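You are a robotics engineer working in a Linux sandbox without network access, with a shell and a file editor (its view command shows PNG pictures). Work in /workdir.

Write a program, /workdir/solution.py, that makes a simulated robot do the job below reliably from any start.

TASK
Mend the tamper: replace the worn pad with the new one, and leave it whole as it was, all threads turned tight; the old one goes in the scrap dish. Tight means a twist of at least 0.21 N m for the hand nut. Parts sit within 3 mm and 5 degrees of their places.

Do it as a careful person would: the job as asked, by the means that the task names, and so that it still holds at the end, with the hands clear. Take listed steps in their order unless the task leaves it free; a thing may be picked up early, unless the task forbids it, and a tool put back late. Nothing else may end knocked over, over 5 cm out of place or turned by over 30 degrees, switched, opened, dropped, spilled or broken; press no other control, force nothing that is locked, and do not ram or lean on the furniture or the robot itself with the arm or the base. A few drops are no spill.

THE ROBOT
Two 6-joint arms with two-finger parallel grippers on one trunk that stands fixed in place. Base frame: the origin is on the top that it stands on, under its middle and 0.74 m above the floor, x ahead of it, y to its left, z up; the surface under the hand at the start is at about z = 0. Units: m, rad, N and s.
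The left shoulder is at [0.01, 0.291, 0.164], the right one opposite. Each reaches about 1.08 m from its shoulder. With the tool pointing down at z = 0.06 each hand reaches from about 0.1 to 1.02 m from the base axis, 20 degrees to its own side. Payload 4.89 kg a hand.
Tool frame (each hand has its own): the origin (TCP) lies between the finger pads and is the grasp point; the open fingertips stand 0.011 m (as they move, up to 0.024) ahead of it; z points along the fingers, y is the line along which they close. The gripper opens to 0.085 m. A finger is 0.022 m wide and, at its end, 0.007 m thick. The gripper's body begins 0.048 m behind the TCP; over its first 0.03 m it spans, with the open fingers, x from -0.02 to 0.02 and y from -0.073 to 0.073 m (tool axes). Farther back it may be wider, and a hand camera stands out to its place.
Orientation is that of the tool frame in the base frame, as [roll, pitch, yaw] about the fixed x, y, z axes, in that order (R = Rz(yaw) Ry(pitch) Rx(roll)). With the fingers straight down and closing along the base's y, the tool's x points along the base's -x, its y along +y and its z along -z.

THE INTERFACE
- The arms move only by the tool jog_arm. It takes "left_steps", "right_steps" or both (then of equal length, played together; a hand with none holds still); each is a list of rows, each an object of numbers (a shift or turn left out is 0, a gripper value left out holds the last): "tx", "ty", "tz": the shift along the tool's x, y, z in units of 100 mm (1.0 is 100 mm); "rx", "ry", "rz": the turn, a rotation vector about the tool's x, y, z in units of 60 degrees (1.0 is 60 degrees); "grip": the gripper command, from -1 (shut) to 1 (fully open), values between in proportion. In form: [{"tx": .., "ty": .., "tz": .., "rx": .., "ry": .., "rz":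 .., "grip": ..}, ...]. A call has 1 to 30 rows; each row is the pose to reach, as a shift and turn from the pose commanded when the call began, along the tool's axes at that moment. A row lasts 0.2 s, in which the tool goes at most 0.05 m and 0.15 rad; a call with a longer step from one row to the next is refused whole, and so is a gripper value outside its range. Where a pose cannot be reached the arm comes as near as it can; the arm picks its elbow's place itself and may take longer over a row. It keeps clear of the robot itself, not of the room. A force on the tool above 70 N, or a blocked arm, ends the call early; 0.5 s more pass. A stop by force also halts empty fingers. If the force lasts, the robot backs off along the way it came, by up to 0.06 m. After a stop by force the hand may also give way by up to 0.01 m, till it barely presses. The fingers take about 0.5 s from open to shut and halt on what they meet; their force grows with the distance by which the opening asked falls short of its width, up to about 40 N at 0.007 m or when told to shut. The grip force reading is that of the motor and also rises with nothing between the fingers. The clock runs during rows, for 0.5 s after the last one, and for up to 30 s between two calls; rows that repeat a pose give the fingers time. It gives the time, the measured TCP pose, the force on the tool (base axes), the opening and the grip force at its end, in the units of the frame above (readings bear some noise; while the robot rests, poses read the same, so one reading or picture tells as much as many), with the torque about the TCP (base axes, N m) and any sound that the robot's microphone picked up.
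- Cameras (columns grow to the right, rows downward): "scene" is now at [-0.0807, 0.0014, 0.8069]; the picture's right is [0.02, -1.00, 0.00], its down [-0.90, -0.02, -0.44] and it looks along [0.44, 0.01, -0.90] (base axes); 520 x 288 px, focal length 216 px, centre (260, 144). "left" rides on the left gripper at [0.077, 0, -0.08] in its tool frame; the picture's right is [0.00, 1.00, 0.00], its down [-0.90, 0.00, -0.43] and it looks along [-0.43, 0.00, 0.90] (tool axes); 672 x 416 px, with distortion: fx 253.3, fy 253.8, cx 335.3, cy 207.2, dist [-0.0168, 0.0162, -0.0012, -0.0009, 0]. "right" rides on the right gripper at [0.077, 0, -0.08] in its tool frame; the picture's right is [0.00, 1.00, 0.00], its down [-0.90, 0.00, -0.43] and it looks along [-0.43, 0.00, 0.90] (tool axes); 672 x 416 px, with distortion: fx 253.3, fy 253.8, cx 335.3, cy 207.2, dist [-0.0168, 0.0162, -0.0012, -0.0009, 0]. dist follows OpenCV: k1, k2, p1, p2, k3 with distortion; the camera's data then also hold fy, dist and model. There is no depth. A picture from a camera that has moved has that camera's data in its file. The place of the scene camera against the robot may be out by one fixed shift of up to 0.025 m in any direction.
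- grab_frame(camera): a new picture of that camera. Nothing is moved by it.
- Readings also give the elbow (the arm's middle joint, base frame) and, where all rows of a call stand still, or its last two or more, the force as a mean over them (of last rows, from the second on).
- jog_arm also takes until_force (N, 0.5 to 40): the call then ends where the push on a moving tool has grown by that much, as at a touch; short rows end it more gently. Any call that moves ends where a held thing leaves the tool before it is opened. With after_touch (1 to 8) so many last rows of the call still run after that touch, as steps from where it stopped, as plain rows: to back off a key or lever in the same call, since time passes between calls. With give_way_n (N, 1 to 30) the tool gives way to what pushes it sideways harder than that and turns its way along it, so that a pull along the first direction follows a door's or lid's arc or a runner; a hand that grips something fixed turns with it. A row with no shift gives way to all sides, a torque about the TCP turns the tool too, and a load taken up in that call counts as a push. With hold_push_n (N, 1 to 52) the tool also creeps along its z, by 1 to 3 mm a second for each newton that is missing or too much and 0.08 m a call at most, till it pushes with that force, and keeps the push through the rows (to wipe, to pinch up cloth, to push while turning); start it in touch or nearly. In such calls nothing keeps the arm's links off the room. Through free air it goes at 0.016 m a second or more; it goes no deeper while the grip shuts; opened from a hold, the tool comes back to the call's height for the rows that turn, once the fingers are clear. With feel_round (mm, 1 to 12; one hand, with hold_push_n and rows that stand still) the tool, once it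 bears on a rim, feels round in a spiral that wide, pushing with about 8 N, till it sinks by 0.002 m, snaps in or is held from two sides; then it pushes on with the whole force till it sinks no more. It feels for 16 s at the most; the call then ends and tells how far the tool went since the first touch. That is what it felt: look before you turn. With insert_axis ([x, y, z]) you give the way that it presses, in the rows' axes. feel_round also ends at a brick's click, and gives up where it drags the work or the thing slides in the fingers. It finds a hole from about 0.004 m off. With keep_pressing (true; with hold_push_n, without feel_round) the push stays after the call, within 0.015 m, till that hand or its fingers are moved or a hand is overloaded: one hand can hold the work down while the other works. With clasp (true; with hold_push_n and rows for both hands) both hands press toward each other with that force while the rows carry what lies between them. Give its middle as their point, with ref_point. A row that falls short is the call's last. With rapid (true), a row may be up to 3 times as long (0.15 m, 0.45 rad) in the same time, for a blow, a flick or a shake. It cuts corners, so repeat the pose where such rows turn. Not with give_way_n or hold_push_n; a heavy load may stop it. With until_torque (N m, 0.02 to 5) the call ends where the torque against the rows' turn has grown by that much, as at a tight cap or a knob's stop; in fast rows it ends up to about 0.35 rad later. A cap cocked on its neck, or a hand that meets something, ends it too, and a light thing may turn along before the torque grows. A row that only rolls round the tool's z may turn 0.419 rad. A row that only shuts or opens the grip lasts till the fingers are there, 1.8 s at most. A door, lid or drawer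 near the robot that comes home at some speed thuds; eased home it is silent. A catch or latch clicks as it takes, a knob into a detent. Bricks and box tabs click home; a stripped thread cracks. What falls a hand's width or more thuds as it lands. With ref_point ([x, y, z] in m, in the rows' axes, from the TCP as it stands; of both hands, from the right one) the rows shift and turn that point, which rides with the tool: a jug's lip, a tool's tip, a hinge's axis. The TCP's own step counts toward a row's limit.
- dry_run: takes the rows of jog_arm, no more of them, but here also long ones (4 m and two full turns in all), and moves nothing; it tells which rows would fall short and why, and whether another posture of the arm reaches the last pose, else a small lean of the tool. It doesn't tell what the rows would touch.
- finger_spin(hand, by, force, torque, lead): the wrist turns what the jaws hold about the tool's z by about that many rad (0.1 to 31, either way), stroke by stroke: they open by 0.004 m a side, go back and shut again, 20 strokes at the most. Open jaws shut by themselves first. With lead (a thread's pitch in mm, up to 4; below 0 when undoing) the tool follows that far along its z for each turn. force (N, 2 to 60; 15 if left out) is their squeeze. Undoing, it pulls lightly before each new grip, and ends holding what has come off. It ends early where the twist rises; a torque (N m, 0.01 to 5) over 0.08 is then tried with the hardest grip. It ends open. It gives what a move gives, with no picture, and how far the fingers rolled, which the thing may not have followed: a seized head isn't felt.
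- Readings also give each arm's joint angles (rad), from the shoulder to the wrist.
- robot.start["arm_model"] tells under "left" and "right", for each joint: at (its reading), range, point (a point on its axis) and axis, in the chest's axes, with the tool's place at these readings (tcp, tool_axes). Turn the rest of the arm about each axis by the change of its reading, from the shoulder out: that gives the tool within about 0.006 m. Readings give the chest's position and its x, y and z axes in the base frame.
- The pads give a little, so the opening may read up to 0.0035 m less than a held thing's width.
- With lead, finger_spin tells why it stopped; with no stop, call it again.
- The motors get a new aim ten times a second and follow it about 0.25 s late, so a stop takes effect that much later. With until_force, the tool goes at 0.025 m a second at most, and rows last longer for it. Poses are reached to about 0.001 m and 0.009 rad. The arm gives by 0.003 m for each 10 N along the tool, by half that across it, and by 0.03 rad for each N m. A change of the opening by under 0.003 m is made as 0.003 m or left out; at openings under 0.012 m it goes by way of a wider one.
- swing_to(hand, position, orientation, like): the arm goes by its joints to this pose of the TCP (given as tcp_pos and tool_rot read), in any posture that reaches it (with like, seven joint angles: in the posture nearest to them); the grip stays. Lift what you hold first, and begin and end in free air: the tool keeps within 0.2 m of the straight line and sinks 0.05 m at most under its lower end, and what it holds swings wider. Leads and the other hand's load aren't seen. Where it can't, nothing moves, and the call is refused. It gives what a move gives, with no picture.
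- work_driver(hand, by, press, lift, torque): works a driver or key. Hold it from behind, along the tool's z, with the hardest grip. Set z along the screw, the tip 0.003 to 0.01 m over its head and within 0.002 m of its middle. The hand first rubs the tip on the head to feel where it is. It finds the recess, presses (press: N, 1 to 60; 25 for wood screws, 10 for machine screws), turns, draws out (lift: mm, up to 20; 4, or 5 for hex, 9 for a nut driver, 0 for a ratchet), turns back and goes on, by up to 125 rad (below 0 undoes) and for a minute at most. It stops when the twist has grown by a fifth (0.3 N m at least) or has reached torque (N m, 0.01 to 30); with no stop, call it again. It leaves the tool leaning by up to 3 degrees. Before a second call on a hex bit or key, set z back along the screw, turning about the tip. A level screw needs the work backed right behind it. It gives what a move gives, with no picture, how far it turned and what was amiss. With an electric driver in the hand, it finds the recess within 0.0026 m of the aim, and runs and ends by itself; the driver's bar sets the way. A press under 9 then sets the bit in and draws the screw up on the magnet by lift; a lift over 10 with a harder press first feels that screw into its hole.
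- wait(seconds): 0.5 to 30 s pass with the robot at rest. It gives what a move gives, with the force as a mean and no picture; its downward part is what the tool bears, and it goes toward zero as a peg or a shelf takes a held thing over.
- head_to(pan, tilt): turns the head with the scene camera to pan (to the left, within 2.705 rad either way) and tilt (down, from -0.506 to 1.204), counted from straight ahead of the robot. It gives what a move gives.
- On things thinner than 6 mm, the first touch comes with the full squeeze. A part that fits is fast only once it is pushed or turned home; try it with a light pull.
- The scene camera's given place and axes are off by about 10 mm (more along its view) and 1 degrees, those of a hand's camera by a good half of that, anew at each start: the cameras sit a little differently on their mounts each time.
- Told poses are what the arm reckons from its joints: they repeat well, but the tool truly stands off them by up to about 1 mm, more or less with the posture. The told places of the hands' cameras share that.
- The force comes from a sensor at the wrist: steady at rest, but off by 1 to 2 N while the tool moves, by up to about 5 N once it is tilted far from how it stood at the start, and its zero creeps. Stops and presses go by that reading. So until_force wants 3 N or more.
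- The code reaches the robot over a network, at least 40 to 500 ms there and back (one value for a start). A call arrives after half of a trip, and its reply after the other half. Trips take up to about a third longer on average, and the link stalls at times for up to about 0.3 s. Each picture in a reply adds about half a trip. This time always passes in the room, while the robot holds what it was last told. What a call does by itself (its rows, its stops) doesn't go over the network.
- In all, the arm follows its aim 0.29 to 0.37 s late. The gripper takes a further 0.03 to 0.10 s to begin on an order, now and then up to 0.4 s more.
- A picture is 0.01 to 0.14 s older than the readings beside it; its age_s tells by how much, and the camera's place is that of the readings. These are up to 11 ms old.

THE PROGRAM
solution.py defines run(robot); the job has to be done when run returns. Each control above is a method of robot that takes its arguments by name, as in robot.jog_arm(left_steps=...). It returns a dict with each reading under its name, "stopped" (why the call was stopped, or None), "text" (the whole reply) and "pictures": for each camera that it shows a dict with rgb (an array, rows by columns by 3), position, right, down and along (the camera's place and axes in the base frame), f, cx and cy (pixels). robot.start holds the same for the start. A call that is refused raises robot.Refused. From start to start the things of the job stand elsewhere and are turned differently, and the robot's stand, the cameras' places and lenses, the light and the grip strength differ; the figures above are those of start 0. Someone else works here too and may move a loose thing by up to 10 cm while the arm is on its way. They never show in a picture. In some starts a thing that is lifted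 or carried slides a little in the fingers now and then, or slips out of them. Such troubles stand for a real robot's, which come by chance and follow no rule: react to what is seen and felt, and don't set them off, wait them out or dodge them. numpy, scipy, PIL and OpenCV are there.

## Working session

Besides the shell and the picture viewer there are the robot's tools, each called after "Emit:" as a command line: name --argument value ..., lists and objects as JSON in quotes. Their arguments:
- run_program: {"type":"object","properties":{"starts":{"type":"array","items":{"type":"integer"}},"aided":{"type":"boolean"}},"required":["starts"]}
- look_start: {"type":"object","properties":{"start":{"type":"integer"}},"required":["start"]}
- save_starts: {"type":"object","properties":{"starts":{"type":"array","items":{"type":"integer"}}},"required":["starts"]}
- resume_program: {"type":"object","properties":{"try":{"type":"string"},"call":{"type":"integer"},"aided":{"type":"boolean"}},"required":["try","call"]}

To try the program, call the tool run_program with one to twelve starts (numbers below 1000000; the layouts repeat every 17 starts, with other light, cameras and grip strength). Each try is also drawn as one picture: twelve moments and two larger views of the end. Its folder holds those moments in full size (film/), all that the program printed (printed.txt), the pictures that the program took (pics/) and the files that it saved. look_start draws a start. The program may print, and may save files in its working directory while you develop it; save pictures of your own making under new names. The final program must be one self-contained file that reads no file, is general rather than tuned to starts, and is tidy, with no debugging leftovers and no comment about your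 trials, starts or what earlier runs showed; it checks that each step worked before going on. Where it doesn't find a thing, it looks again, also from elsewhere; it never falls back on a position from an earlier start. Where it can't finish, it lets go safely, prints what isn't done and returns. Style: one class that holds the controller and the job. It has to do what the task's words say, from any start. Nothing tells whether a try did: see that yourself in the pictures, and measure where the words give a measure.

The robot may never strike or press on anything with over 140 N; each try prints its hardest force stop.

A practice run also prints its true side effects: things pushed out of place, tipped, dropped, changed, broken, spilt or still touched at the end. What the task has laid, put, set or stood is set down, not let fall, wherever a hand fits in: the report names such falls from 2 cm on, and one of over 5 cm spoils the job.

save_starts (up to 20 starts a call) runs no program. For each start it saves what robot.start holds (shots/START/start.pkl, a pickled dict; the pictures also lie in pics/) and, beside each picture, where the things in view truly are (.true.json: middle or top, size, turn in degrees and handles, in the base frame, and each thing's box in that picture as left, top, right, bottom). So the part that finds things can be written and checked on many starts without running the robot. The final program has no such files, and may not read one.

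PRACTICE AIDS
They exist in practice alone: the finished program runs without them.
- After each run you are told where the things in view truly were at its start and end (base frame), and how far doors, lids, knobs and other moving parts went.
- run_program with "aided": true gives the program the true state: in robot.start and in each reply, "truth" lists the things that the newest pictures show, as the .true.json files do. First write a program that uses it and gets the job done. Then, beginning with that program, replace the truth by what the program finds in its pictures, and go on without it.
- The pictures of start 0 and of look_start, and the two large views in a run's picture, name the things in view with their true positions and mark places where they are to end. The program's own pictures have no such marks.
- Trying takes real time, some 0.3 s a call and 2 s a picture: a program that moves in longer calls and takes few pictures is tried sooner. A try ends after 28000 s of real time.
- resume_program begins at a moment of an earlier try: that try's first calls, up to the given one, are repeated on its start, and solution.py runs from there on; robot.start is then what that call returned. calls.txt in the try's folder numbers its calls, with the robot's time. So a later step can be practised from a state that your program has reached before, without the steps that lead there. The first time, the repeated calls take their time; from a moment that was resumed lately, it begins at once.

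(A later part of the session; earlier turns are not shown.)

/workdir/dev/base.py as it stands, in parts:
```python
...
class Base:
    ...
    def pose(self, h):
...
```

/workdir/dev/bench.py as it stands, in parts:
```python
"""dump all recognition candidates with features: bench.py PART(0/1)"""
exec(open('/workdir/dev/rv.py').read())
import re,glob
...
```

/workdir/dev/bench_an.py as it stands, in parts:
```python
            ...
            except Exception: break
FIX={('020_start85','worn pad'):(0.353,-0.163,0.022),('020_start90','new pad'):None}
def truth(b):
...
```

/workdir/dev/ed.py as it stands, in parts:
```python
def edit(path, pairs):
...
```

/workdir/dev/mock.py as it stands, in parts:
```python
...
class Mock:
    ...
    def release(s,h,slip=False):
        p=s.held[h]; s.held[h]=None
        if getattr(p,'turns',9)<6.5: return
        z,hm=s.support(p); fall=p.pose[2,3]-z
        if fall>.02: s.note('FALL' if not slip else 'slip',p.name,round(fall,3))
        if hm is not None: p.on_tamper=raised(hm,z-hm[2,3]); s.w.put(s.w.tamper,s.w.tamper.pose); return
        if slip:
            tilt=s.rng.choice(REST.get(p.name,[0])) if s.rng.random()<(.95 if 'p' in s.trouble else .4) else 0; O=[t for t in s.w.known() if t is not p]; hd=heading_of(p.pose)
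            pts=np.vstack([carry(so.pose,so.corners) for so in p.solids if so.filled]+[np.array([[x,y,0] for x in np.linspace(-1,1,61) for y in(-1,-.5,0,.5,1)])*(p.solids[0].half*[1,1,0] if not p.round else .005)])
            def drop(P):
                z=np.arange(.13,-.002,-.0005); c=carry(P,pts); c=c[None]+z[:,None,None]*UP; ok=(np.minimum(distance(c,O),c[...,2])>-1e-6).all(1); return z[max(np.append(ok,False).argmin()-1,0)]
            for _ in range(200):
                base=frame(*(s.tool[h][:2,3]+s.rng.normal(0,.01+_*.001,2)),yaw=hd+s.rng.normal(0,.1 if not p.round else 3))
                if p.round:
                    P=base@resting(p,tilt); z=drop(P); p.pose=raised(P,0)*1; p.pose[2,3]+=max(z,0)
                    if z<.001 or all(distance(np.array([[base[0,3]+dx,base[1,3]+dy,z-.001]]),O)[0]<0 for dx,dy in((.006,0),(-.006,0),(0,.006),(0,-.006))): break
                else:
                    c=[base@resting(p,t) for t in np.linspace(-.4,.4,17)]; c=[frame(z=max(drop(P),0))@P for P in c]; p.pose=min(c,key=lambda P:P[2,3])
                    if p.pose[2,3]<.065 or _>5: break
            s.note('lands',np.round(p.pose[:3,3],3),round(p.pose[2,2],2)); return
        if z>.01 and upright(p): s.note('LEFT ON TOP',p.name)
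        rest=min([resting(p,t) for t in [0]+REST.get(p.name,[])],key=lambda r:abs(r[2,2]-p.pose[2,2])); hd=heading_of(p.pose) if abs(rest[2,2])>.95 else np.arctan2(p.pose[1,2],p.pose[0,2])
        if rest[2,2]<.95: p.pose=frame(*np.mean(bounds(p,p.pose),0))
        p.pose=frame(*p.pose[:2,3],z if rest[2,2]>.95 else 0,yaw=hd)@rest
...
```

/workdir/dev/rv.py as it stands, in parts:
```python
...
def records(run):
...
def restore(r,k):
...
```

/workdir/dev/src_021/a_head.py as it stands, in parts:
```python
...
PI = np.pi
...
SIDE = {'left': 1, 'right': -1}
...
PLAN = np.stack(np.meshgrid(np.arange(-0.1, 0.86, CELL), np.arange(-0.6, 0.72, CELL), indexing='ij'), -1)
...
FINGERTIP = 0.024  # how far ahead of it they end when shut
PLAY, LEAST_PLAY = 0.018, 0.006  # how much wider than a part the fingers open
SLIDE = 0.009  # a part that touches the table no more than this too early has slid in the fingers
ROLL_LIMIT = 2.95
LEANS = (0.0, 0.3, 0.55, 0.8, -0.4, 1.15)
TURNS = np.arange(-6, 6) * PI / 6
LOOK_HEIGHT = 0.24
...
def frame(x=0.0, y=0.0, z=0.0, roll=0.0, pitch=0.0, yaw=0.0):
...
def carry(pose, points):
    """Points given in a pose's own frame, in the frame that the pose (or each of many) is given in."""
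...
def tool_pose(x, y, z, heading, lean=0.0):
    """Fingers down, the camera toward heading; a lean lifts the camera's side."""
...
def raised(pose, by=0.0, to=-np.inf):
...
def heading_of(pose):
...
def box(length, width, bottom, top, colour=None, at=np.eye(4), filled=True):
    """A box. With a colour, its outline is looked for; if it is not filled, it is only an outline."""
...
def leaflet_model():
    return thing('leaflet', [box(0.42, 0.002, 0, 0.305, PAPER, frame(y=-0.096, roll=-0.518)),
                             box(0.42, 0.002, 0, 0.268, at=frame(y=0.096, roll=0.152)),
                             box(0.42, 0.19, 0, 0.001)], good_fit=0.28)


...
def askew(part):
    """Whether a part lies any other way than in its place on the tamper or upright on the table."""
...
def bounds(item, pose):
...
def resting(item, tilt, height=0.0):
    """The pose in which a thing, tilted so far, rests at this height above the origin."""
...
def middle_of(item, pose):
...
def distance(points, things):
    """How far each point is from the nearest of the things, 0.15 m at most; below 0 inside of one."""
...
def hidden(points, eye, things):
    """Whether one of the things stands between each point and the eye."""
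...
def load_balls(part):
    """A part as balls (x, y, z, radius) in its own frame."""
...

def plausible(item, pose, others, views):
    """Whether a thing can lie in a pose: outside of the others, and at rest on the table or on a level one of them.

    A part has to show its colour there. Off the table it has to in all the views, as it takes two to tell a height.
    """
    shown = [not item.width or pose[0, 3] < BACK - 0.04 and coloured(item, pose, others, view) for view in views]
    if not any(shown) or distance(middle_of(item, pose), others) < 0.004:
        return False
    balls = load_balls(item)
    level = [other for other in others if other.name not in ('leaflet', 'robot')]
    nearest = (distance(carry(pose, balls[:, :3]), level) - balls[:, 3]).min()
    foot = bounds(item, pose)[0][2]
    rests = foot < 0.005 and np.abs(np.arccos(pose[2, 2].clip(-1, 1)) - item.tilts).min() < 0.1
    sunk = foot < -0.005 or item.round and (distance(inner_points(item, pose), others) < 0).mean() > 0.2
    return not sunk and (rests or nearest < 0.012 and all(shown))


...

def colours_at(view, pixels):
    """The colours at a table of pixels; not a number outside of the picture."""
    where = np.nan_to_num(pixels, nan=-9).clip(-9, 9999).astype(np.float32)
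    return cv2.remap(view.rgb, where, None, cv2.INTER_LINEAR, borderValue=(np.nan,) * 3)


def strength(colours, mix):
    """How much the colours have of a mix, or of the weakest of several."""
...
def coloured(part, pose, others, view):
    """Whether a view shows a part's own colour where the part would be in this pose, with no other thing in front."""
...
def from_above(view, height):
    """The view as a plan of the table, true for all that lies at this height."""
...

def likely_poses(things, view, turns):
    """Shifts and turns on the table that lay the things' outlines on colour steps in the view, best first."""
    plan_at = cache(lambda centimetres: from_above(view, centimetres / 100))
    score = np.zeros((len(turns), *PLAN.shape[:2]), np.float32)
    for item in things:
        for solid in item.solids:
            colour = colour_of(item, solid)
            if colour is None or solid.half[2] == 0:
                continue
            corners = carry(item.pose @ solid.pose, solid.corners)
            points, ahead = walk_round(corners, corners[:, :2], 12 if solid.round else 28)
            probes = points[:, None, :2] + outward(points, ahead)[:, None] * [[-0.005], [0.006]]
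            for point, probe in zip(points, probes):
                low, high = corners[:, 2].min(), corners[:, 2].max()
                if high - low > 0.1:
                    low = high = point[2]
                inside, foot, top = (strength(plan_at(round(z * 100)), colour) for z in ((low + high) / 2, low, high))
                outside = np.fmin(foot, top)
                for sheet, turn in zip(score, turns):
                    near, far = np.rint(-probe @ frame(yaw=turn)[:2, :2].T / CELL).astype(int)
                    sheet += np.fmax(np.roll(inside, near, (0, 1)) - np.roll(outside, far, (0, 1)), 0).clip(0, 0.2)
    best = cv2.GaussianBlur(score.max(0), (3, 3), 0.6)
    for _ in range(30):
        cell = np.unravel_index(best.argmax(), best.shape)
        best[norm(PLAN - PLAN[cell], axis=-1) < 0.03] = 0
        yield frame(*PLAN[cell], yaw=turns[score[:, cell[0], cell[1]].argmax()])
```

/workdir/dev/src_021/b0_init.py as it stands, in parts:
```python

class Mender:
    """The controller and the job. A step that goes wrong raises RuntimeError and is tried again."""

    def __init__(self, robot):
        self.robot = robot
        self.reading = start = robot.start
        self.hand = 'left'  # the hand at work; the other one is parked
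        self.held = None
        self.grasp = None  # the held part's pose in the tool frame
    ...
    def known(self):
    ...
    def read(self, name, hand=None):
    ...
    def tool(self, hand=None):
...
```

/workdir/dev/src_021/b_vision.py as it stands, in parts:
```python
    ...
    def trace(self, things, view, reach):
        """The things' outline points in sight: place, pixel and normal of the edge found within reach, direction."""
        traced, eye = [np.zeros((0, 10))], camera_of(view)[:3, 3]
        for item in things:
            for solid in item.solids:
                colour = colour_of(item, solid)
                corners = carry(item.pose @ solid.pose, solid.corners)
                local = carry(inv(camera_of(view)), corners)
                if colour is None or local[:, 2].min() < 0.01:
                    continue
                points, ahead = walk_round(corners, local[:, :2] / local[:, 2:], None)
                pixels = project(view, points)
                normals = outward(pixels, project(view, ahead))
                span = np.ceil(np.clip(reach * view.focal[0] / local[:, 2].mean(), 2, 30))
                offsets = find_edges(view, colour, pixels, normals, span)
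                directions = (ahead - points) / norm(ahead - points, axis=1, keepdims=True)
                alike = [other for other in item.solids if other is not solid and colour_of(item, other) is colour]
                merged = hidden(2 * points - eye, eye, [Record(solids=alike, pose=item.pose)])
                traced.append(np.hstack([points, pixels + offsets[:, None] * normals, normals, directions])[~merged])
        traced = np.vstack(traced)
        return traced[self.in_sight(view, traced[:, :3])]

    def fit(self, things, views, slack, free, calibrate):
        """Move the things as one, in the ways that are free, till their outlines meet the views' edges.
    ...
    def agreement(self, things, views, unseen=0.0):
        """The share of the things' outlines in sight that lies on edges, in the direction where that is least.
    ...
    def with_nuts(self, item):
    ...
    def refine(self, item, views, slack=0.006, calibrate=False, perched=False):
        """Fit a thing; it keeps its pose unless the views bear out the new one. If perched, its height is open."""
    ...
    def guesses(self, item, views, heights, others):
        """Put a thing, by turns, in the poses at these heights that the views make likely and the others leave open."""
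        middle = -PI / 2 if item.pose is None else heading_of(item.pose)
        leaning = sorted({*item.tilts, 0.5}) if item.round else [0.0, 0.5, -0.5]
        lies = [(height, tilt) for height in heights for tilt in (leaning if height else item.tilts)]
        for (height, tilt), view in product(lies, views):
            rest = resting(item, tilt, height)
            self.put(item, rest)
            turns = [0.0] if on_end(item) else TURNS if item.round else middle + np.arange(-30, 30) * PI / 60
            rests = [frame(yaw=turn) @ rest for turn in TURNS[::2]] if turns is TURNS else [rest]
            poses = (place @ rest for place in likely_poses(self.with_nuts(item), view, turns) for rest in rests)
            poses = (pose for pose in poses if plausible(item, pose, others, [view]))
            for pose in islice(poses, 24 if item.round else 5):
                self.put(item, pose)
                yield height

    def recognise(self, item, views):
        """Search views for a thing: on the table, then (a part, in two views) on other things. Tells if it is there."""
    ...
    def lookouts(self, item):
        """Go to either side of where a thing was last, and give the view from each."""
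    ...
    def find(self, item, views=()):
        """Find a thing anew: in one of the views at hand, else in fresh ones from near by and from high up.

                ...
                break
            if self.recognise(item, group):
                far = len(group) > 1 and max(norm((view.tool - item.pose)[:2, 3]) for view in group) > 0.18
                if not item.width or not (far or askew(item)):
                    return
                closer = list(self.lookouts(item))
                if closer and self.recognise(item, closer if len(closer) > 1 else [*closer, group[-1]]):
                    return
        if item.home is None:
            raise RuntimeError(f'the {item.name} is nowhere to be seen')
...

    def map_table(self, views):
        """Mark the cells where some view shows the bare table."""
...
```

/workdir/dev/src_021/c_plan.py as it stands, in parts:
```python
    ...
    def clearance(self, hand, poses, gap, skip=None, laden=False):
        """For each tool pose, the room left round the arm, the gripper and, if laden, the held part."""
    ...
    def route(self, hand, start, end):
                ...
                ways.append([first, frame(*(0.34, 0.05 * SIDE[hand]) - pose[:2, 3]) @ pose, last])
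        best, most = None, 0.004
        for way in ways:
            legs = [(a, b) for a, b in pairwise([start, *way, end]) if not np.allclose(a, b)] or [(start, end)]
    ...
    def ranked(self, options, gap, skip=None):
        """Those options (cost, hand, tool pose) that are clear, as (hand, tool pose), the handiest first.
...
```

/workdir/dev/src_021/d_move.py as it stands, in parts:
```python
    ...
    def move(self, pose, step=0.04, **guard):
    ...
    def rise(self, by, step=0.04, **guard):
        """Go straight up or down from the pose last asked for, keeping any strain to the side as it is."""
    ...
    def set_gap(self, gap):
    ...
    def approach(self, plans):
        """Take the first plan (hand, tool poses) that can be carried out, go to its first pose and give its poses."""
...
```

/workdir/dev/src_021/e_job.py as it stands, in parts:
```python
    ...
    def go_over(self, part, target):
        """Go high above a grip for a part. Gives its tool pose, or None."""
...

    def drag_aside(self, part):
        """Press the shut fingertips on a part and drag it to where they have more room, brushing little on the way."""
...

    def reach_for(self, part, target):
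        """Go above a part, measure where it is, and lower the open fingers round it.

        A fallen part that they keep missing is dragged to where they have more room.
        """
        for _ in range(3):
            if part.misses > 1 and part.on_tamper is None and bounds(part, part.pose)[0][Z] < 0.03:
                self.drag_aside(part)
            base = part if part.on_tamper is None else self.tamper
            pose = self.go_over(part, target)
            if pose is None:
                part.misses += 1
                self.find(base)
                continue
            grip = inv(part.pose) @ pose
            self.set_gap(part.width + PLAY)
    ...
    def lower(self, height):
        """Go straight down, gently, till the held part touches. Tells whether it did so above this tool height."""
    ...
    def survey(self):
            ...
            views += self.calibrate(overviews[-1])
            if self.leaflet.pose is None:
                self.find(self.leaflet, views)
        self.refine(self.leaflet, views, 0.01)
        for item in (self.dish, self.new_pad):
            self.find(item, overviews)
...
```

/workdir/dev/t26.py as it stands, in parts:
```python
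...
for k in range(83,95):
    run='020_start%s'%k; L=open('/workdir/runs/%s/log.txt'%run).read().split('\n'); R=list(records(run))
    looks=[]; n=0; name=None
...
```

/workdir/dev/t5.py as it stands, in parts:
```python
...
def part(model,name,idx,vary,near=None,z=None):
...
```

View /workdir/v/pm.png

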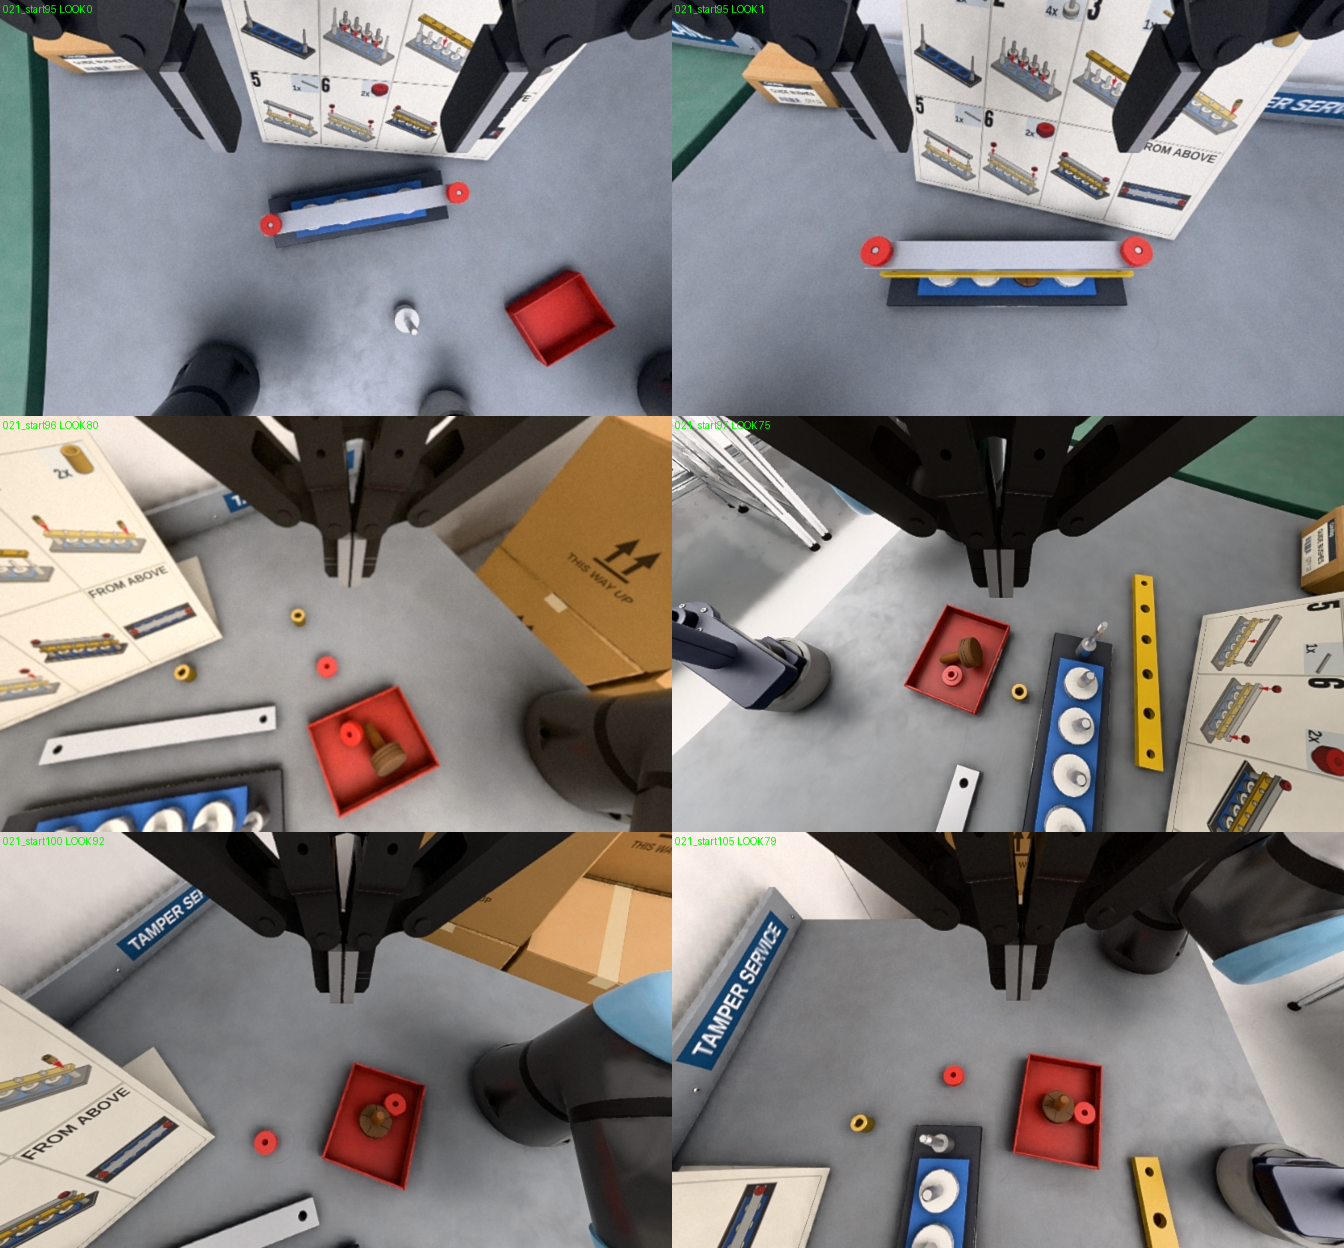

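```bash
cd /workdir; cat > dev/t30.py <<'EOF'
"""leaflet: per-view recognition and all-view agreement: t30.py RUN ..."""
exec(open('/workdir/dev/rv.py').read())
import re
for run in sys.argv[1:]:
    k=int(run.split('start')[1]); L=open('/workdir/runs/%s/log.txt'%run).read()
    n=len(re.findall('LOOK',L[:L.index('find(leaflet')])); R=list(islice(records(run),n+1))
    m,_=restore(R[n],k); mount=m.mount['left']; views=[]
    for r in R[:n]:
        _,v=restore(r,k); v.mount=mount; v.calibrated=True; views.append(v)
    T=[t for r in R for t in r['truth'] or [] if 'leaflet' in t['name']][0]; out=[]; t0=time.time()
    for v in views:
        m.leaflet.pose=None
        if m.recognise(m.leaflet,[v]):
            q1=m.agreement([m.leaflet],[v]); p=m.leaflet.pose; q=m.refine(m.leaflet,views,0.01)
            out.append('%.2f/%.2f:%.0f'%(q1,q,1000*norm(m.leaflet.pose[:2,3]-T['centre'][:2])))
        else: out.append('-')
    print(run,' '.join(out),'%.0fs'%(time.time()-t0),flush=True)
EOF
(python3 dev/t30.py 021_start95 020_start87 021_start96 021_start104 016_start66 021_start106 > /tmp/a.txt 2>&1 &); python3 dev/t30.py 016_start70 020_start92 020_start88 021_start100 020_start89 016_start61; sleep 5; cat /tmp/a.txt
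```

```text
016_start70 0.64/0.35:2 - - - 0.51/0.35:2 0.72/0.35:2 0.65/0.35:2 - - - - 0.50/0.35:2 - 6s
020_start92 0.83/0.50:4 0.46/0.51:4 0.60/0.50:4 - - - - - 0.60/0.50:4 - - 5s
020_start88 - 0.46/0.43:4 - - 0.61/0.43:4 - - - - - - - - 6s
021_start100 0.70/0.45:2 - 0.52/0.45:2 - - - 0.63/0.45:2 - 0.45/0.45:2 - - 5s
020_start89 0.84/0.49:4 0.47/0.49:4 - - - - - - - - - - 6s
016_start61 0.48/0.39:3 0.61/0.39:3 0.51/0.39:3 - 0.63/0.39:3 - 0.60/0.39:3 - - - 0.56/0.39:3 0.48/0.39:3 - 7s
021_start95 0.59/0.23:139 0.53/0.55:3 - 0.60/0.55:3 - - - 0.55/0.55:3 - - 0.50/0.55:3 - - 6s
020_start87 0.61/0.35:3 - 0.48/0.35:3 - - - - 0.65/0.35:3 0.71/0.35:3 - - - - 6s
021_start96 0.60/0.38:2 - - - - 0.51/0.38:2 0.46/0.38:2 - - - 0.48/0.38:2 - 6s
021_start104 0.56/0.32:4 - - - 0.45/0.32:4 0.66/0.32:4 0.62/0.32:4 - - - - - - 6s
016_start66 0.65/0.47:5 - - 0.53/0.47:5 - - - - - - - 5s
021_start106 0.69/0.40:4 - - - - - - 0.47/0.40:4 - - - - - 6s
```

```bash
cd /workdir; cat > /tmp/e1.py <<'EOF'
exec(open('dev/ed.py').read())
edit('src/a_head.py',[("box(0.42, 0.19, 0, 0.001)], good_fit=0.28)","box(0.42, 0.19, 0, 0.001)], good_fit=0.25)"),
("SLIDE = 0.009","ELBOW_ROOM = 0.065  # from the middle of a fallen part; within it, other things may hinder the gripper\nSLIDE = 0.009"),
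])
edit('src/b_vision.py',[('''        """The things' outline points in sight: place, pixel and normal of the edge found within reach, direction."""
''','''        """The things' outline points in sight: place, pixel and normal of the edge found within reach, direction.

        Where a part of the same colour is behind an outline, there is no edge to be seen.
        """
'''),
('''                merged = hidden(2 * points - eye, eye, [Record(solids=alike, pose=item.pose)])
''','''                behind = [part for part in self.parts if part is not item and part is not self.held
                          and part.pose is not None and part.solids[0].colour is colour]
                merged = hidden(2 * points - eye, eye, [Record(solids=alike, pose=item.pose), *behind])
'''),
('''            if self.recognise(item, group):
                far = len(group) > 1 and max(norm((view.tool - item.pose)[:2, 3]) for view in group) > 0.18
                if not item.width or not (far or askew(item)):
                    return
                closer = list(self.lookouts(item))
                if closer and self.recognise(item, closer if len(closer) > 1 else [*closer, group[-1]]):
                    return
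''','''            if self.recognise(item, group):
                if not item.width or not (askew(item) or len(group) > 1 and far_off(item, group)):
                    return
                closer = list(self.lookouts(item))
                if closer and self.recognise(item, [group[-1], *closer][-2:]) and not far_off(item, closer):
                    return
'''),
('''    def map_table(self, views):''','''    def find_leaflet(self, views):
        """Of the poses that single views give the leaflet, take the one that fits them all best."""
        fits = []
        for view in views:
            self.leaflet.pose = None
            if self.recognise(self.leaflet, [view]):
                fits.append((self.refine(self.leaflet, views, 0.01), self.leaflet.pose))
        quality, self.leaflet.pose = max(fits, key=lambda fit: fit[0], default=(0, None))
        if quality < self.leaflet.good_fit:
            self.find(self.leaflet)

    def map_table(self, views):'''),
])
edit('src/a_head.py',[('''def colours_at(view, pixels):''','''def far_off(item, views):
    return max(norm((view.tool - item.pose)[:2, 3]) for view in views) > 0.18


def colours_at(view, pixels):''')])
edit('src/e_job.py',[('''            if self.leaflet.pose is None:
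                self.find(self.leaflet, views)
        self.refine(self.leaflet, views, 0.01)
''','''            self.find_leaflet(views)
''')])
s=open('src/e_job.py').read()
a=s.index('    def drag_aside'); b=s.index('    def reach_for')
s=s[:a]+'''    def drags(self, part):
        """Ways (loose part, shift) to give the fingers more room round a part, by dragging it or one beside it."""
        middle, options = middle_of(part, part.pose), []
        shifts = np.array([length * frame(yaw=turn)[:3, X] for length in (0.02, 0.035, 0.05) for turn in TURNS])
        for item in self.parts:
            if item.on_tamper is None and item.pose[Z, 3] < 0.045 and distance(middle, [item]) < ELBOW_ROOM:
                others = [other for other in self.known() if other is not item]
                near, after = (others, middle + shifts) if item is part else ([item], middle - shifts)
                gains = sum(crowding(middle, other) - crowding(after, other) for other in near)
                gains += 0.05 * self.failures * self.chance.random(len(shifts)) - norm(shifts, axis=1)
                options += [(gain - 10 * brushing(item, shift, others), item, shift) for gain, shift in zip(gains, shifts)]
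        return [option[1:] for option in sorted(options, key=lambda option: -option[0])]

    def drag(self, part, shift):
        """Press the shut fingertips on a part and drag it along the table. Tells whether they could get at it."""
        slide, middle = frame(*shift), middle_of(part, part.pose)
        poses = [(lean, tool_pose(*middle, turn, lean) @ frame(z=-FINGERTIP)) for turn in TURNS for lean in LEANS[:3]]
        options = [(2.5 * lean, hand, pose) for lean, pose in poses for hand in SIDE
                   if self.clearance(hand, [slide @ pose], 0, part)[0] > 0.001]
        plan = self.approach((hand, [raised(pose, to=LOOK_HEIGHT), pose, slide @ pose])
                             for hand, pose in self.ranked(options, 0, part))
        if plan is None:
            return False
        self.set_gap(0)
        self.move(raised(plan[1], to=bounds(part, part.pose)[1][Z] + FINGERTIP + 0.015))
        if self.lower(plan[1][Z, 3] - 0.006):
            self.move(slide @ self.tool(), 0.004, hold_push_n=12)
        self.rise(0.06)
        moved = [item for item in self.parts if item.on_tamper is None and brushing(part, shift, [item]) > 0.005]
        for item in moved:
            item.pose = slide @ item.pose
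        for item in moved:
            self.find(item)
        return True

    def make_room(self, part):
        part.misses = 0
        for item, shift in self.drags(part)[:12]:
            if self.drag(item, shift):
                break

'''+s[b:]
open('src/e_job.py','w').write(s)
edit('src/e_job.py',[('''        A fallen part that they keep missing is dragged to where they have more room.
        """
        for _ in range(3):
            if part.misses > 1 and part.on_tamper is None and bounds(part, part.pose)[0][Z] < 0.03:
                self.drag_aside(part)
            base = part if part.on_tamper is None else self.tamper
            pose = self.go_over(part, target)
            if pose is None:
                part.misses += 1
                self.find(base)
                continue
''','''        A part that they have missed is looked for anew; if they keep missing it, they are given more room.
        """
        for _ in range(4):
            if part.misses:
                self.find(part if part.on_tamper is None else self.tamper)
            if part.misses > 1 and part.on_tamper is None:
                self.make_room(part)
            base = part if part.on_tamper is None else self.tamper
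            pose = self.go_over(part, target)
            if pose is None:
                part.misses += 1
                continue
''')])
edit('src/a_head.py',[('''def plausible(item''','''def brushing(part, shift, things):
    """How deep a part runs into the things, summed over four stages of a shift."""
    balls = load_balls(part)
    stages = carry(part.pose, balls[:, :3]) + np.linspace(0, shift, 5)[1:, None]
    return (balls[:, 3] - distance(stages, things)).clip(0).max(1).sum()


def crowding(points, item):
    """How much a thing hinders a grip at each of the points, from 0 (not at all) to 1."""
    return (1 - distance(points, [item]) / ELBOW_ROOM).clip(0, 1) ** 2


def plausible(item''')])
edit('src/c_plan.py',[('''        best, most = None, 0.004
''','''        for offset in self.chance.normal((0, 0, 0.06), 0.04, (30 * (at_start < 0.004), 3)):
            first = frame(*offset) @ start
            ways.append([first, raised(first, to=0.28), raised(end, to=0.28)])
        best, most = None, 0.004
''')])
EOF
python3 /tmp/e1.py; python3 dev/build.py; timeout 500 python3 dev/t27.py "021_start104:81,82;87,88;93,94:new pad"
```

```text
1455 lines
021_start104 81,82 False [0.2164 0.0305 0.0305] h74 t0 q0.05 38s [([0.158, 0.048, 0.022], 90)]
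021_start104 87,88 False [0.1568 0.0454 0.022 ] h176 t90 q0.68 46s [([0.158, 0.048, 0.022], 90)]
021_start104 93,94 True [0.6495 0.5486 0.0305] h-0 t0 q0.52 46s [([0.158, 0.048, 0.022], 90)]
```

```bash
cd /workdir; cat > /tmp/t.py <<'EOF'
exec(open('/workdir/dev/rv.py').read())
run='021_start104'; R=list(records(run))
for a,b in ((87,88),(81,82),(93,94)):
    _,v1=restore(R[a],104); m,v2=restore(R[b],104); views=[v1,v2]; p=m.new_pad
    true=frame(0.158,0.048,0,yaw=np.radians(176))@resting(p,PI/2); others=[o for o in m.known() if o is not p]
    p.pose=true; print('true refine',m.refine(p,views,0.012),np.round(p.pose[:3,3],4),plausible(p,p.pose,others,views),[coloured(p,p.pose,others,v) for v in views],distance(middle_of(p,p.pose),others))
    rest=resting(p,PI/2)
    for v in views:
        p.pose=rest; L=list(likely_poses([p],v,TURNS))
        print([(i,np.round(1000*(l[:2,3]-true[:2,3]*0-[.158,.048])).tolist(),round(np.degrees(heading_of(l)))) for i,l in enumerate(L) if norm(l[:2,3]-[.158,.048])<.06])
EOF
python3 /tmp/t.py
```

```text
true refine 0.5869565217391304 [0.1882 0.0427 0.022 ] True [np.True_, np.True_] 0.008187400257226812
[]
[]
true refine 0.6031049332125965 [0.1883 0.0432 0.022 ] True [np.True_, np.True_] 0.00822545189740416
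[]
[]
true refine 0.6804841166021691 [0.1876 0.0433 0.022 ] True [np.True_, np.True_] 0.008097115543417287
[]
[]
```

```bash
cd /workdir; cat > /tmp/t.py <<'EOF'
exec(open('/workdir/dev/rv.py').read())
import inspect
src=open('/workdir/src/a_head.py').read(); a=src.index('def likely_poses'); b=src.index('class Mender')
exec(src[a:b].replace('range(30)','range(200)').replace("    best = cv2.GaussianBlur(score.max(0), (3, 3), 0.6)\n","    best = cv2.GaussianBlur(score.max(0), (3, 3), 0.6); MAPS.append(best.copy())\n"))
MAPS=[]; ims=[]
run='021_start104'; R=list(records(run))
for a,b in ((87,88),(81,82)):
    _,v1=restore(R[a],104); m,v2=restore(R[b],104); views=[v1,v2]; p=m.new_pad
    others=[o for o in m.known() if o is not p]
    rest=resting(p,PI/2)
    for v in views:
        p.pose=rest; L=list(likely_poses([p],v,TURNS))
        ok=[any(plausible(p,l@frame(yaw=t)@rest,others,[v]) for t in TURNS[::2]) for l in L[:90]]
        print([(i,sum(ok[:i]),np.round(1000*(l[:2,3]-[.158,.048])).tolist(),round(np.degrees(heading_of(l)))) for i,l in enumerate(L) if norm(l[:2,3]-[.158,.048])<.04])
        pl=np.nan_to_num(from_above(v,0.022)); ims.append(np.vstack([(pl*120).clip(0,255),np.dstack([MAPS[-1]/MAPS[-1].max()*255]*3)]).astype(np.uint8))
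from PIL import Image
Image.fromarray(np.hstack(ims)).save('/workdir/v/pm.png')
EOF
python3 /tmp/t.py
```

```text
Traceback (most recent call last):
  File "/tmp/t.py", line 3, in <module>
    src=open('/workdir/src/a_head.py').read(); a=src.index('def likely_poses'); b=src.index('class Mender')
                                                                                  ~~~~~~~~~^^^^^^^^^^^^^^^^
ValueError: substring not found
```

View /workdir/v/pm.png

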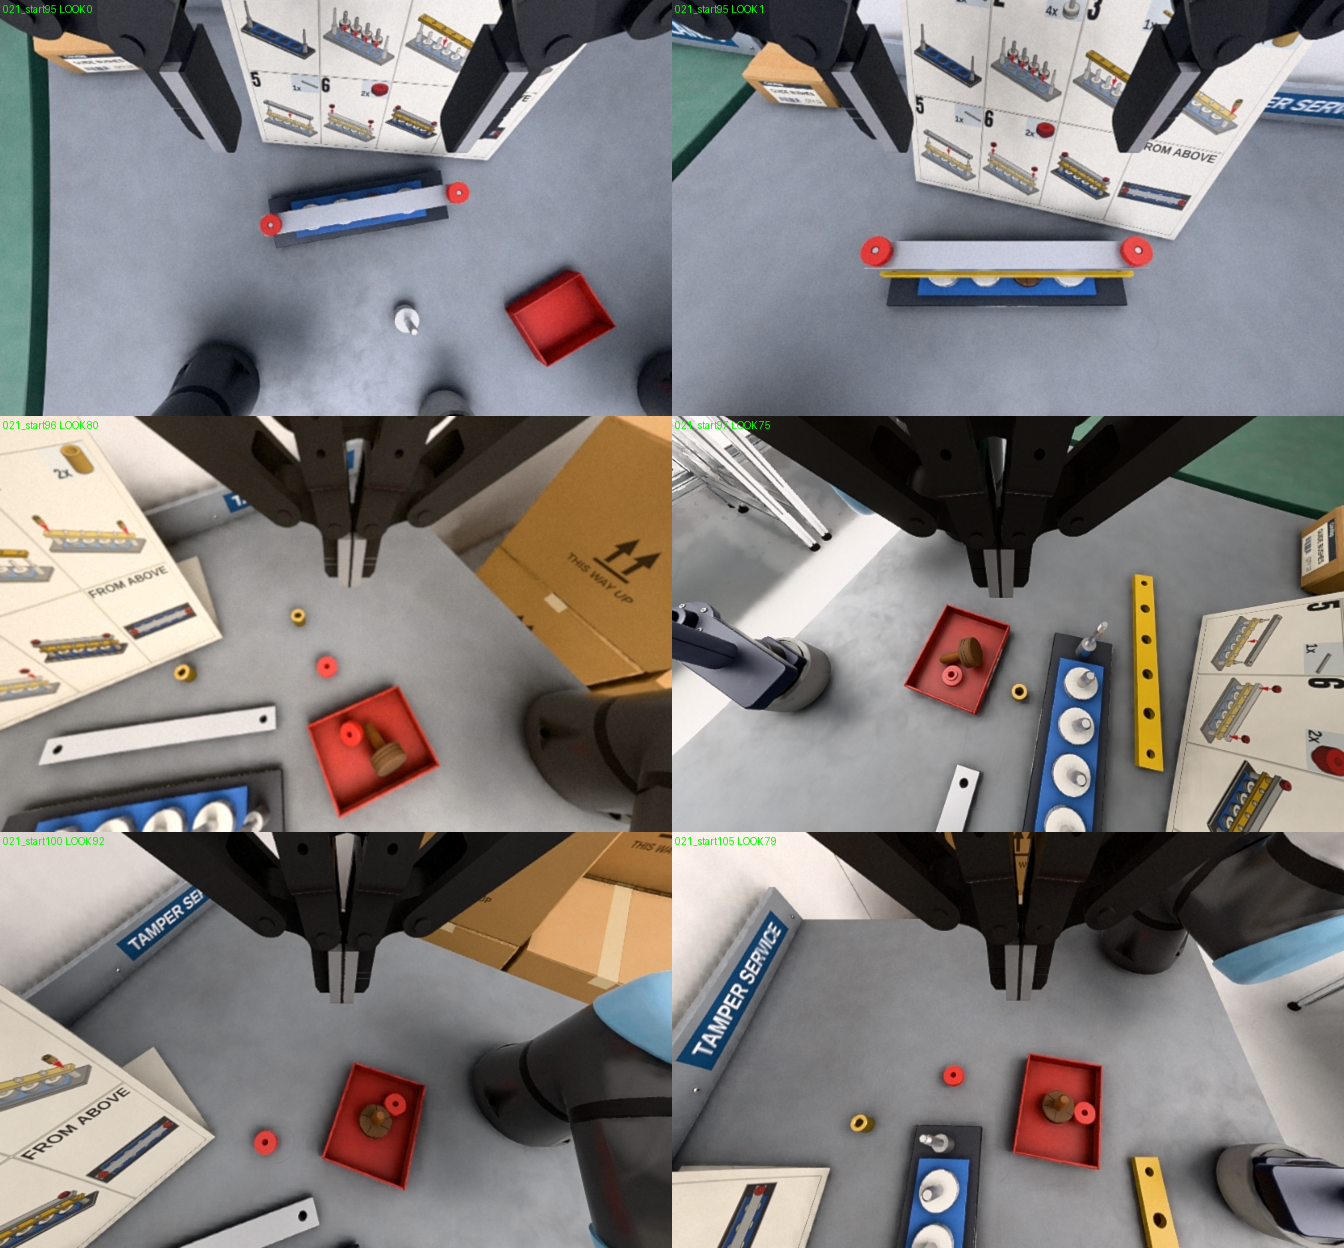

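```bash
cd /workdir; sed -i "s/b=src.index('class Mender')/b=len(src)/" /tmp/t.py; python3 /tmp/t.py
```

```text
[(77, 26, [6.0, 4.0], -180), (177, 32, [-18.0, -20.0], -60)]
[(97, 27, [2.0, -8.0], -180), (148, 27, [30.0, 16.0], 60)]
[(55, 6, [22.0, -20.0], 120), (76, 10, [10.0, 12.0], 150)]
[(66, 13, [6.0, -16.0], 30), (104, 16, [30.0, 16.0], 30), (143, 16, [-30.0, -24.0], 150), (164, 16, [-2.0, 16.0], -150)]
```

View /workdir/v/pm.png

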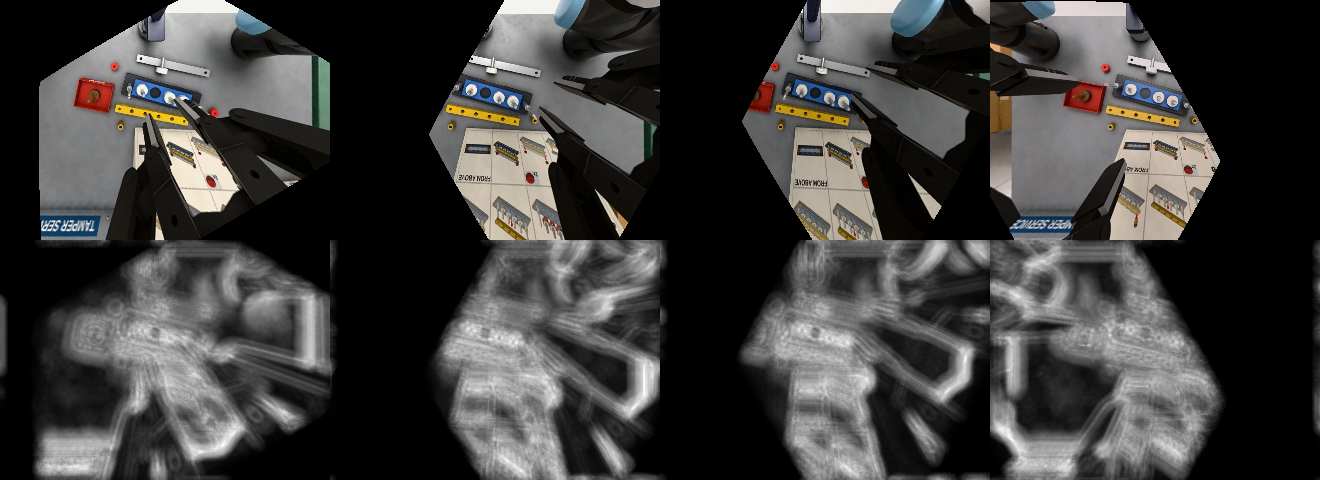

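```bash
cd /workdir; cat > /tmp/t.py <<'EOF'
exec(open('/workdir/dev/rv.py').read())
src=open('/workdir/src/a_head.py').read(); a=src.index('def likely_poses'); base=src[a:].replace('range(30)','range(150)').replace("    best = cv2.GaussianBlur(score.max(0), (3, 3), 0.6)\n","    best = cv2.GaussianBlur(score.max(0), (3, 3), 0.6); MAPS.append(best.copy())\n")
V_={'floor':base.replace("outside = np.fmin(foot, top)","outside = np.maximum(np.fmin(foot, top), strength(np.ones(3), colour))"),
'floor+.1':base.replace("outside = np.fmin(foot, top)","outside = np.maximum(np.fmin(foot, top), strength(np.ones(3), colour)+.1)"),
'floor.4':base.replace("outside = np.fmin(foot, top)","outside = np.maximum(np.fmin(foot, top), strength(np.ones(3), colour))").replace('clip(0, 0.2)','clip(0, 0.4)')}
cases=[('021_start104',i,(.158,.048)) for i in (87,88,81,82,93,94)]+[('020_start90',i,(.2393,.1048)) for i in (73,74)]
D=[]
for run,i,xy in cases:
    R=list(islice(records(run),i+1)); D.append((*restore(R[i],int(run.split('start')[1])),xy))
ims=[]
for name,code in [('base',base),*V_.items()]:
    exec(code); MAPS=[]; print(name)
    for m,v,xy in D:
        p=m.new_pad; others=[o for o in m.known() if o is not p]; rest=resting(p,PI/2)
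        p.pose=rest; L=list(likely_poses([p],v,TURNS))
        ok=[any(plausible(p,l@frame(yaw=t)@rest,others,[v]) for t in TURNS[::2]) for l in L]
        print('  ',[(i,sum(ok[:i]),np.round(1000*(l[:2,3]-xy)).tolist(),round(np.degrees(heading_of(l)))) for i,l in enumerate(L) if norm(l[:2,3]-xy)<.035][:3])
    ims.append(np.hstack([M/M.max()*255 for M in MAPS[:4]]))
from PIL import Image
Image.fromarray(np.vstack(ims).astype(np.uint8)).save('/workdir/v/pm.png')
EOF
python3 /tmp/t.py
```

```text
base
   [(77, 26, [6.0, 4.0], -180)]
   [(97, 29, [2.0, -8.0], -180), (148, 44, [30.0, 16.0], 60)]
   [(55, 6, [22.0, -20.0], 120), (76, 10, [10.0, 12.0], 150)]
   [(66, 13, [6.0, -16.0], 30), (104, 22, [30.0, 16.0], 30)]
   [(90, 27, [18.0, -24.0], -90), (103, 33, [6.0, 4.0], -180)]
   [(94, 36, [2.0, -8.0], -180)]
   [(11, 5, [29.0, 19.0], -120), (27, 14, [13.0, -13.0], -90), (110, 50, [-7.0, 15.0], 120)]
   [(18, 3, [5.0, 7.0], -180), (59, 18, [17.0, -21.0], -90)]
floor
   [(24, 10, [6.0, 4.0], -180), (67, 26, [-18.0, -20.0], -60), (85, 38, [22.0, -24.0], -60)]
   [(42, 11, [2.0, -8.0], -180), (90, 26, [14.0, 20.0], -60), (142, 42, [-22.0, 16.0], -180)]
   [(33, 9, [10.0, 12.0], 150), (37, 11, [2.0, -20.0], 30), (146, 44, [-22.0, 0.0], -90)]
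   [(18, 12, [-6.0, 0.0], 90), (70, 30, [22.0, -20.0], -60), (85, 36, [22.0, 12.0], -30)]
   [(48, 11, [6.0, 4.0], -180), (120, 37, [-18.0, -20.0], -60), (140, 50, [18.0, -24.0], -90)]
   [(43, 18, [6.0, -8.0], 30), (116, 41, [10.0, 24.0], 90), (145, 55, [-22.0, 24.0], -180)]
   [(12, 8, [-3.0, -5.0], -180), (46, 26, [25.0, 15.0], 30), (91, 45, [-31.0, 15.0], 150)]
   [(13, 5, [5.0, 7.0], -180), (84, 28, [-31.0, 7.0], 0), (123, 48, [-7.0, -21.0], 30)]
floor+.1
   [(21, 6, [6.0, 4.0], -180), (61, 23, [-14.0, -20.0], -120), (89, 40, [22.0, -24.0], -60)]
   [(39, 9, [2.0, -8.0], -180), (78, 17, [14.0, 20.0], -60), (123, 29, [-22.0, 16.0], -180)]
   [(32, 6, [14.0, 16.0], -60), (34, 7, [2.0, -20.0], 30), (138, 35, [-18.0, 4.0], 60)]
   [(17, 11, [-6.0, 0.0], -120), (31, 16, [-6.0, -32.0], -90), (66, 25, [22.0, 12.0], -30)]
   [(40, 9, [6.0, 4.0], 150), (113, 32, [-18.0, -20.0], -60), (146, 49, [22.0, -24.0], -60)]
   [(32, 11, [6.0, -8.0], 30), (95, 36, [10.0, 32.0], 90), (123, 47, [-22.0, 24.0], -180)]
   [(9, 6, [-3.0, -5.0], -180), (73, 33, [25.0, 15.0], 30), (80, 38, [-27.0, 19.0], -180)]
   [(12, 4, [5.0, 7.0], -180), (104, 35, [-23.0, -13.0], 90)]
floor.4
   [(17, 5, [2.0, 4.0], -180), (54, 17, [-18.0, -20.0], -60), (58, 18, [22.0, -20.0], -60)]
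   [(25, 6, [2.0, -8.0], -180), (70, 15, [14.0, 20.0], -60), (141, 33, [-22.0, 16.0], -180)]
   [(25, 3, [10.0, 12.0], 150), (39, 8, [2.0, -20.0], 30)]
   [(13, 8, [-6.0, 0.0], -120), (23, 12, [-10.0, -32.0], -120), (52, 20, [22.0, 12.0], -30)]
   [(38, 10, [6.0, 4.0], 150), (111, 35, [-6.0, -28.0], -120), (140, 46, [-22.0, 16.0], -180)]
   [(25, 8, [2.0, -8.0], -120), (69, 24, [14.0, 20.0], -60)]
   [(6, 4, [-3.0, -5.0], -180), (52, 27, [25.0, 15.0], 30), (68, 31, [-3.0, 27.0], -120)]
   [(6, 2, [5.0, 7.0], -180), (98, 25, [-23.0, -13.0], 90), (141, 44, [17.0, -21.0], -90)]
```

```bash
cd /workdir; cat > /tmp/e1.py <<'EOF'
exec(open('dev/ed.py').read())
edit('src/a_head.py',[('''def likely_poses(things, view, turns):
    """Shifts and turns on the table that lay the things' outlines on colour steps in the view, best first."""
''','''def likely_poses(things, view, turns, last):
    """Shifts and turns on the table that lay the things' outlines on colour steps in the view, best first.

    Those near the last pose, if there is one, are favoured.
    """
'''),
("outside = np.fmin(foot, top)","outside = np.maximum(np.fmin(foot, top), strength(np.ones(3), colour))"),
(".clip(0, 0.2)\n",".clip(0, 0.3)\n"),
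('''    for _ in range(30):
        cell =''','''    if last is not None:
        best /= 1 + 2 * norm(PLAN - last[:2, 3], axis=-1)
    for _ in range(40):
        cell ='''),
])
edit('src/b_vision.py',[('''        """Put a thing, by turns, in the poses at these heights that the views make likely and the others leave open."""
        middle = -PI / 2 if item.pose is None else heading_of(item.pose)
''','''        """Put a thing, by turns, in the poses at these heights that the views make likely and the others leave open.

        A part that was last seen lying askew is first left as it is.
        """
        last = item.pose
        middle = -PI / 2 if last is None else heading_of(last)
        if item.width and last is not None and askew(item) and max(heights):
            yield bounds(item, last)[0][Z] > 0.001
'''),
("likely_poses(self.with_nuts(item), view, turns) for rest","likely_poses(self.with_nuts(item), view, turns, last) for rest"),
("islice(poses, 24 if item.round else 5)","islice(poses, 36 if turns is TURNS else 12 if item.round else 5)"),
])
EOF
python3 /tmp/e1.py; sed -n '/def guesses/,/def seen_in_place/p' src/b_vision.py
```

```text
    def guesses(self, item, views, heights, others):
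        """Put a thing, by turns, in the poses at these heights that the views make likely and the others leave open.

        A part that was last seen lying askew is first left as it is.
        """
        last = item.pose
        middle = -PI / 2 if last is None else heading_of(last)
        if item.width and last is not None and askew(item) and max(heights):
            yield bounds(item, last)[0][Z] > 0.001
        leaning = sorted({*item.tilts, 0.5}) if item.round else [0.0, 0.5, -0.5]
        lies = [(height, tilt) for height in heights for tilt in (leaning if height else item.tilts)]
        for (height, tilt), view in product(lies, views):
            rest = resting(item, tilt, height)
            self.put(item, rest)
            turns = [0.0] if on_end(item) else TURNS if item.round else middle + np.arange(-30, 30) * PI / 60
            rests = [frame(yaw=turn) @ rest for turn in TURNS[::2]] if turns is TURNS else [rest]
            poses = (place @ rest for place in likely_poses(self.with_nuts(item), view, turns, last) for rest in rests)
            poses = (pose for pose in poses if plausible(item, pose, others, [view]))
            for pose in islice(poses, 36 if turns is TURNS else 12 if item.round else 5):
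                self.put(item, pose)
                yield height

    def recognise(self, item, views):
        """Search views for a thing: on the table, then (a part, in two views) on other things. Tells if it is there."""
        last, mount = item.pose, views[0].mount.copy()
        others = [other for other in self.known() if other is not item and (item.width or other.on_tamper is None)]
        in_depth = item.width and len(views) > 1
        best, found = 0, None
        for height in self.guesses(item, views, (0.0, *PERCHES) if in_depth else [0.0], others):
            if height and best > 0.8:
                break
            quality = self.refine(item, views, 0.012, not views[0].calibrated, height > 0)
            views[0].mount[:] = mount
            convincing = quality > item.good_fit + (0.2 if height else 0.07 if in_depth else 0.15)
            score = quality + 0.1 * upright(item) - 0.05 * (height > 0)
            if convincing and score > best and plausible(item, item.pose, others, views):
                best, found = score, item.pose
        self.put(item, last if found is None else found)
        return found is not None

    def seen_in_place(self, part, views):
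```

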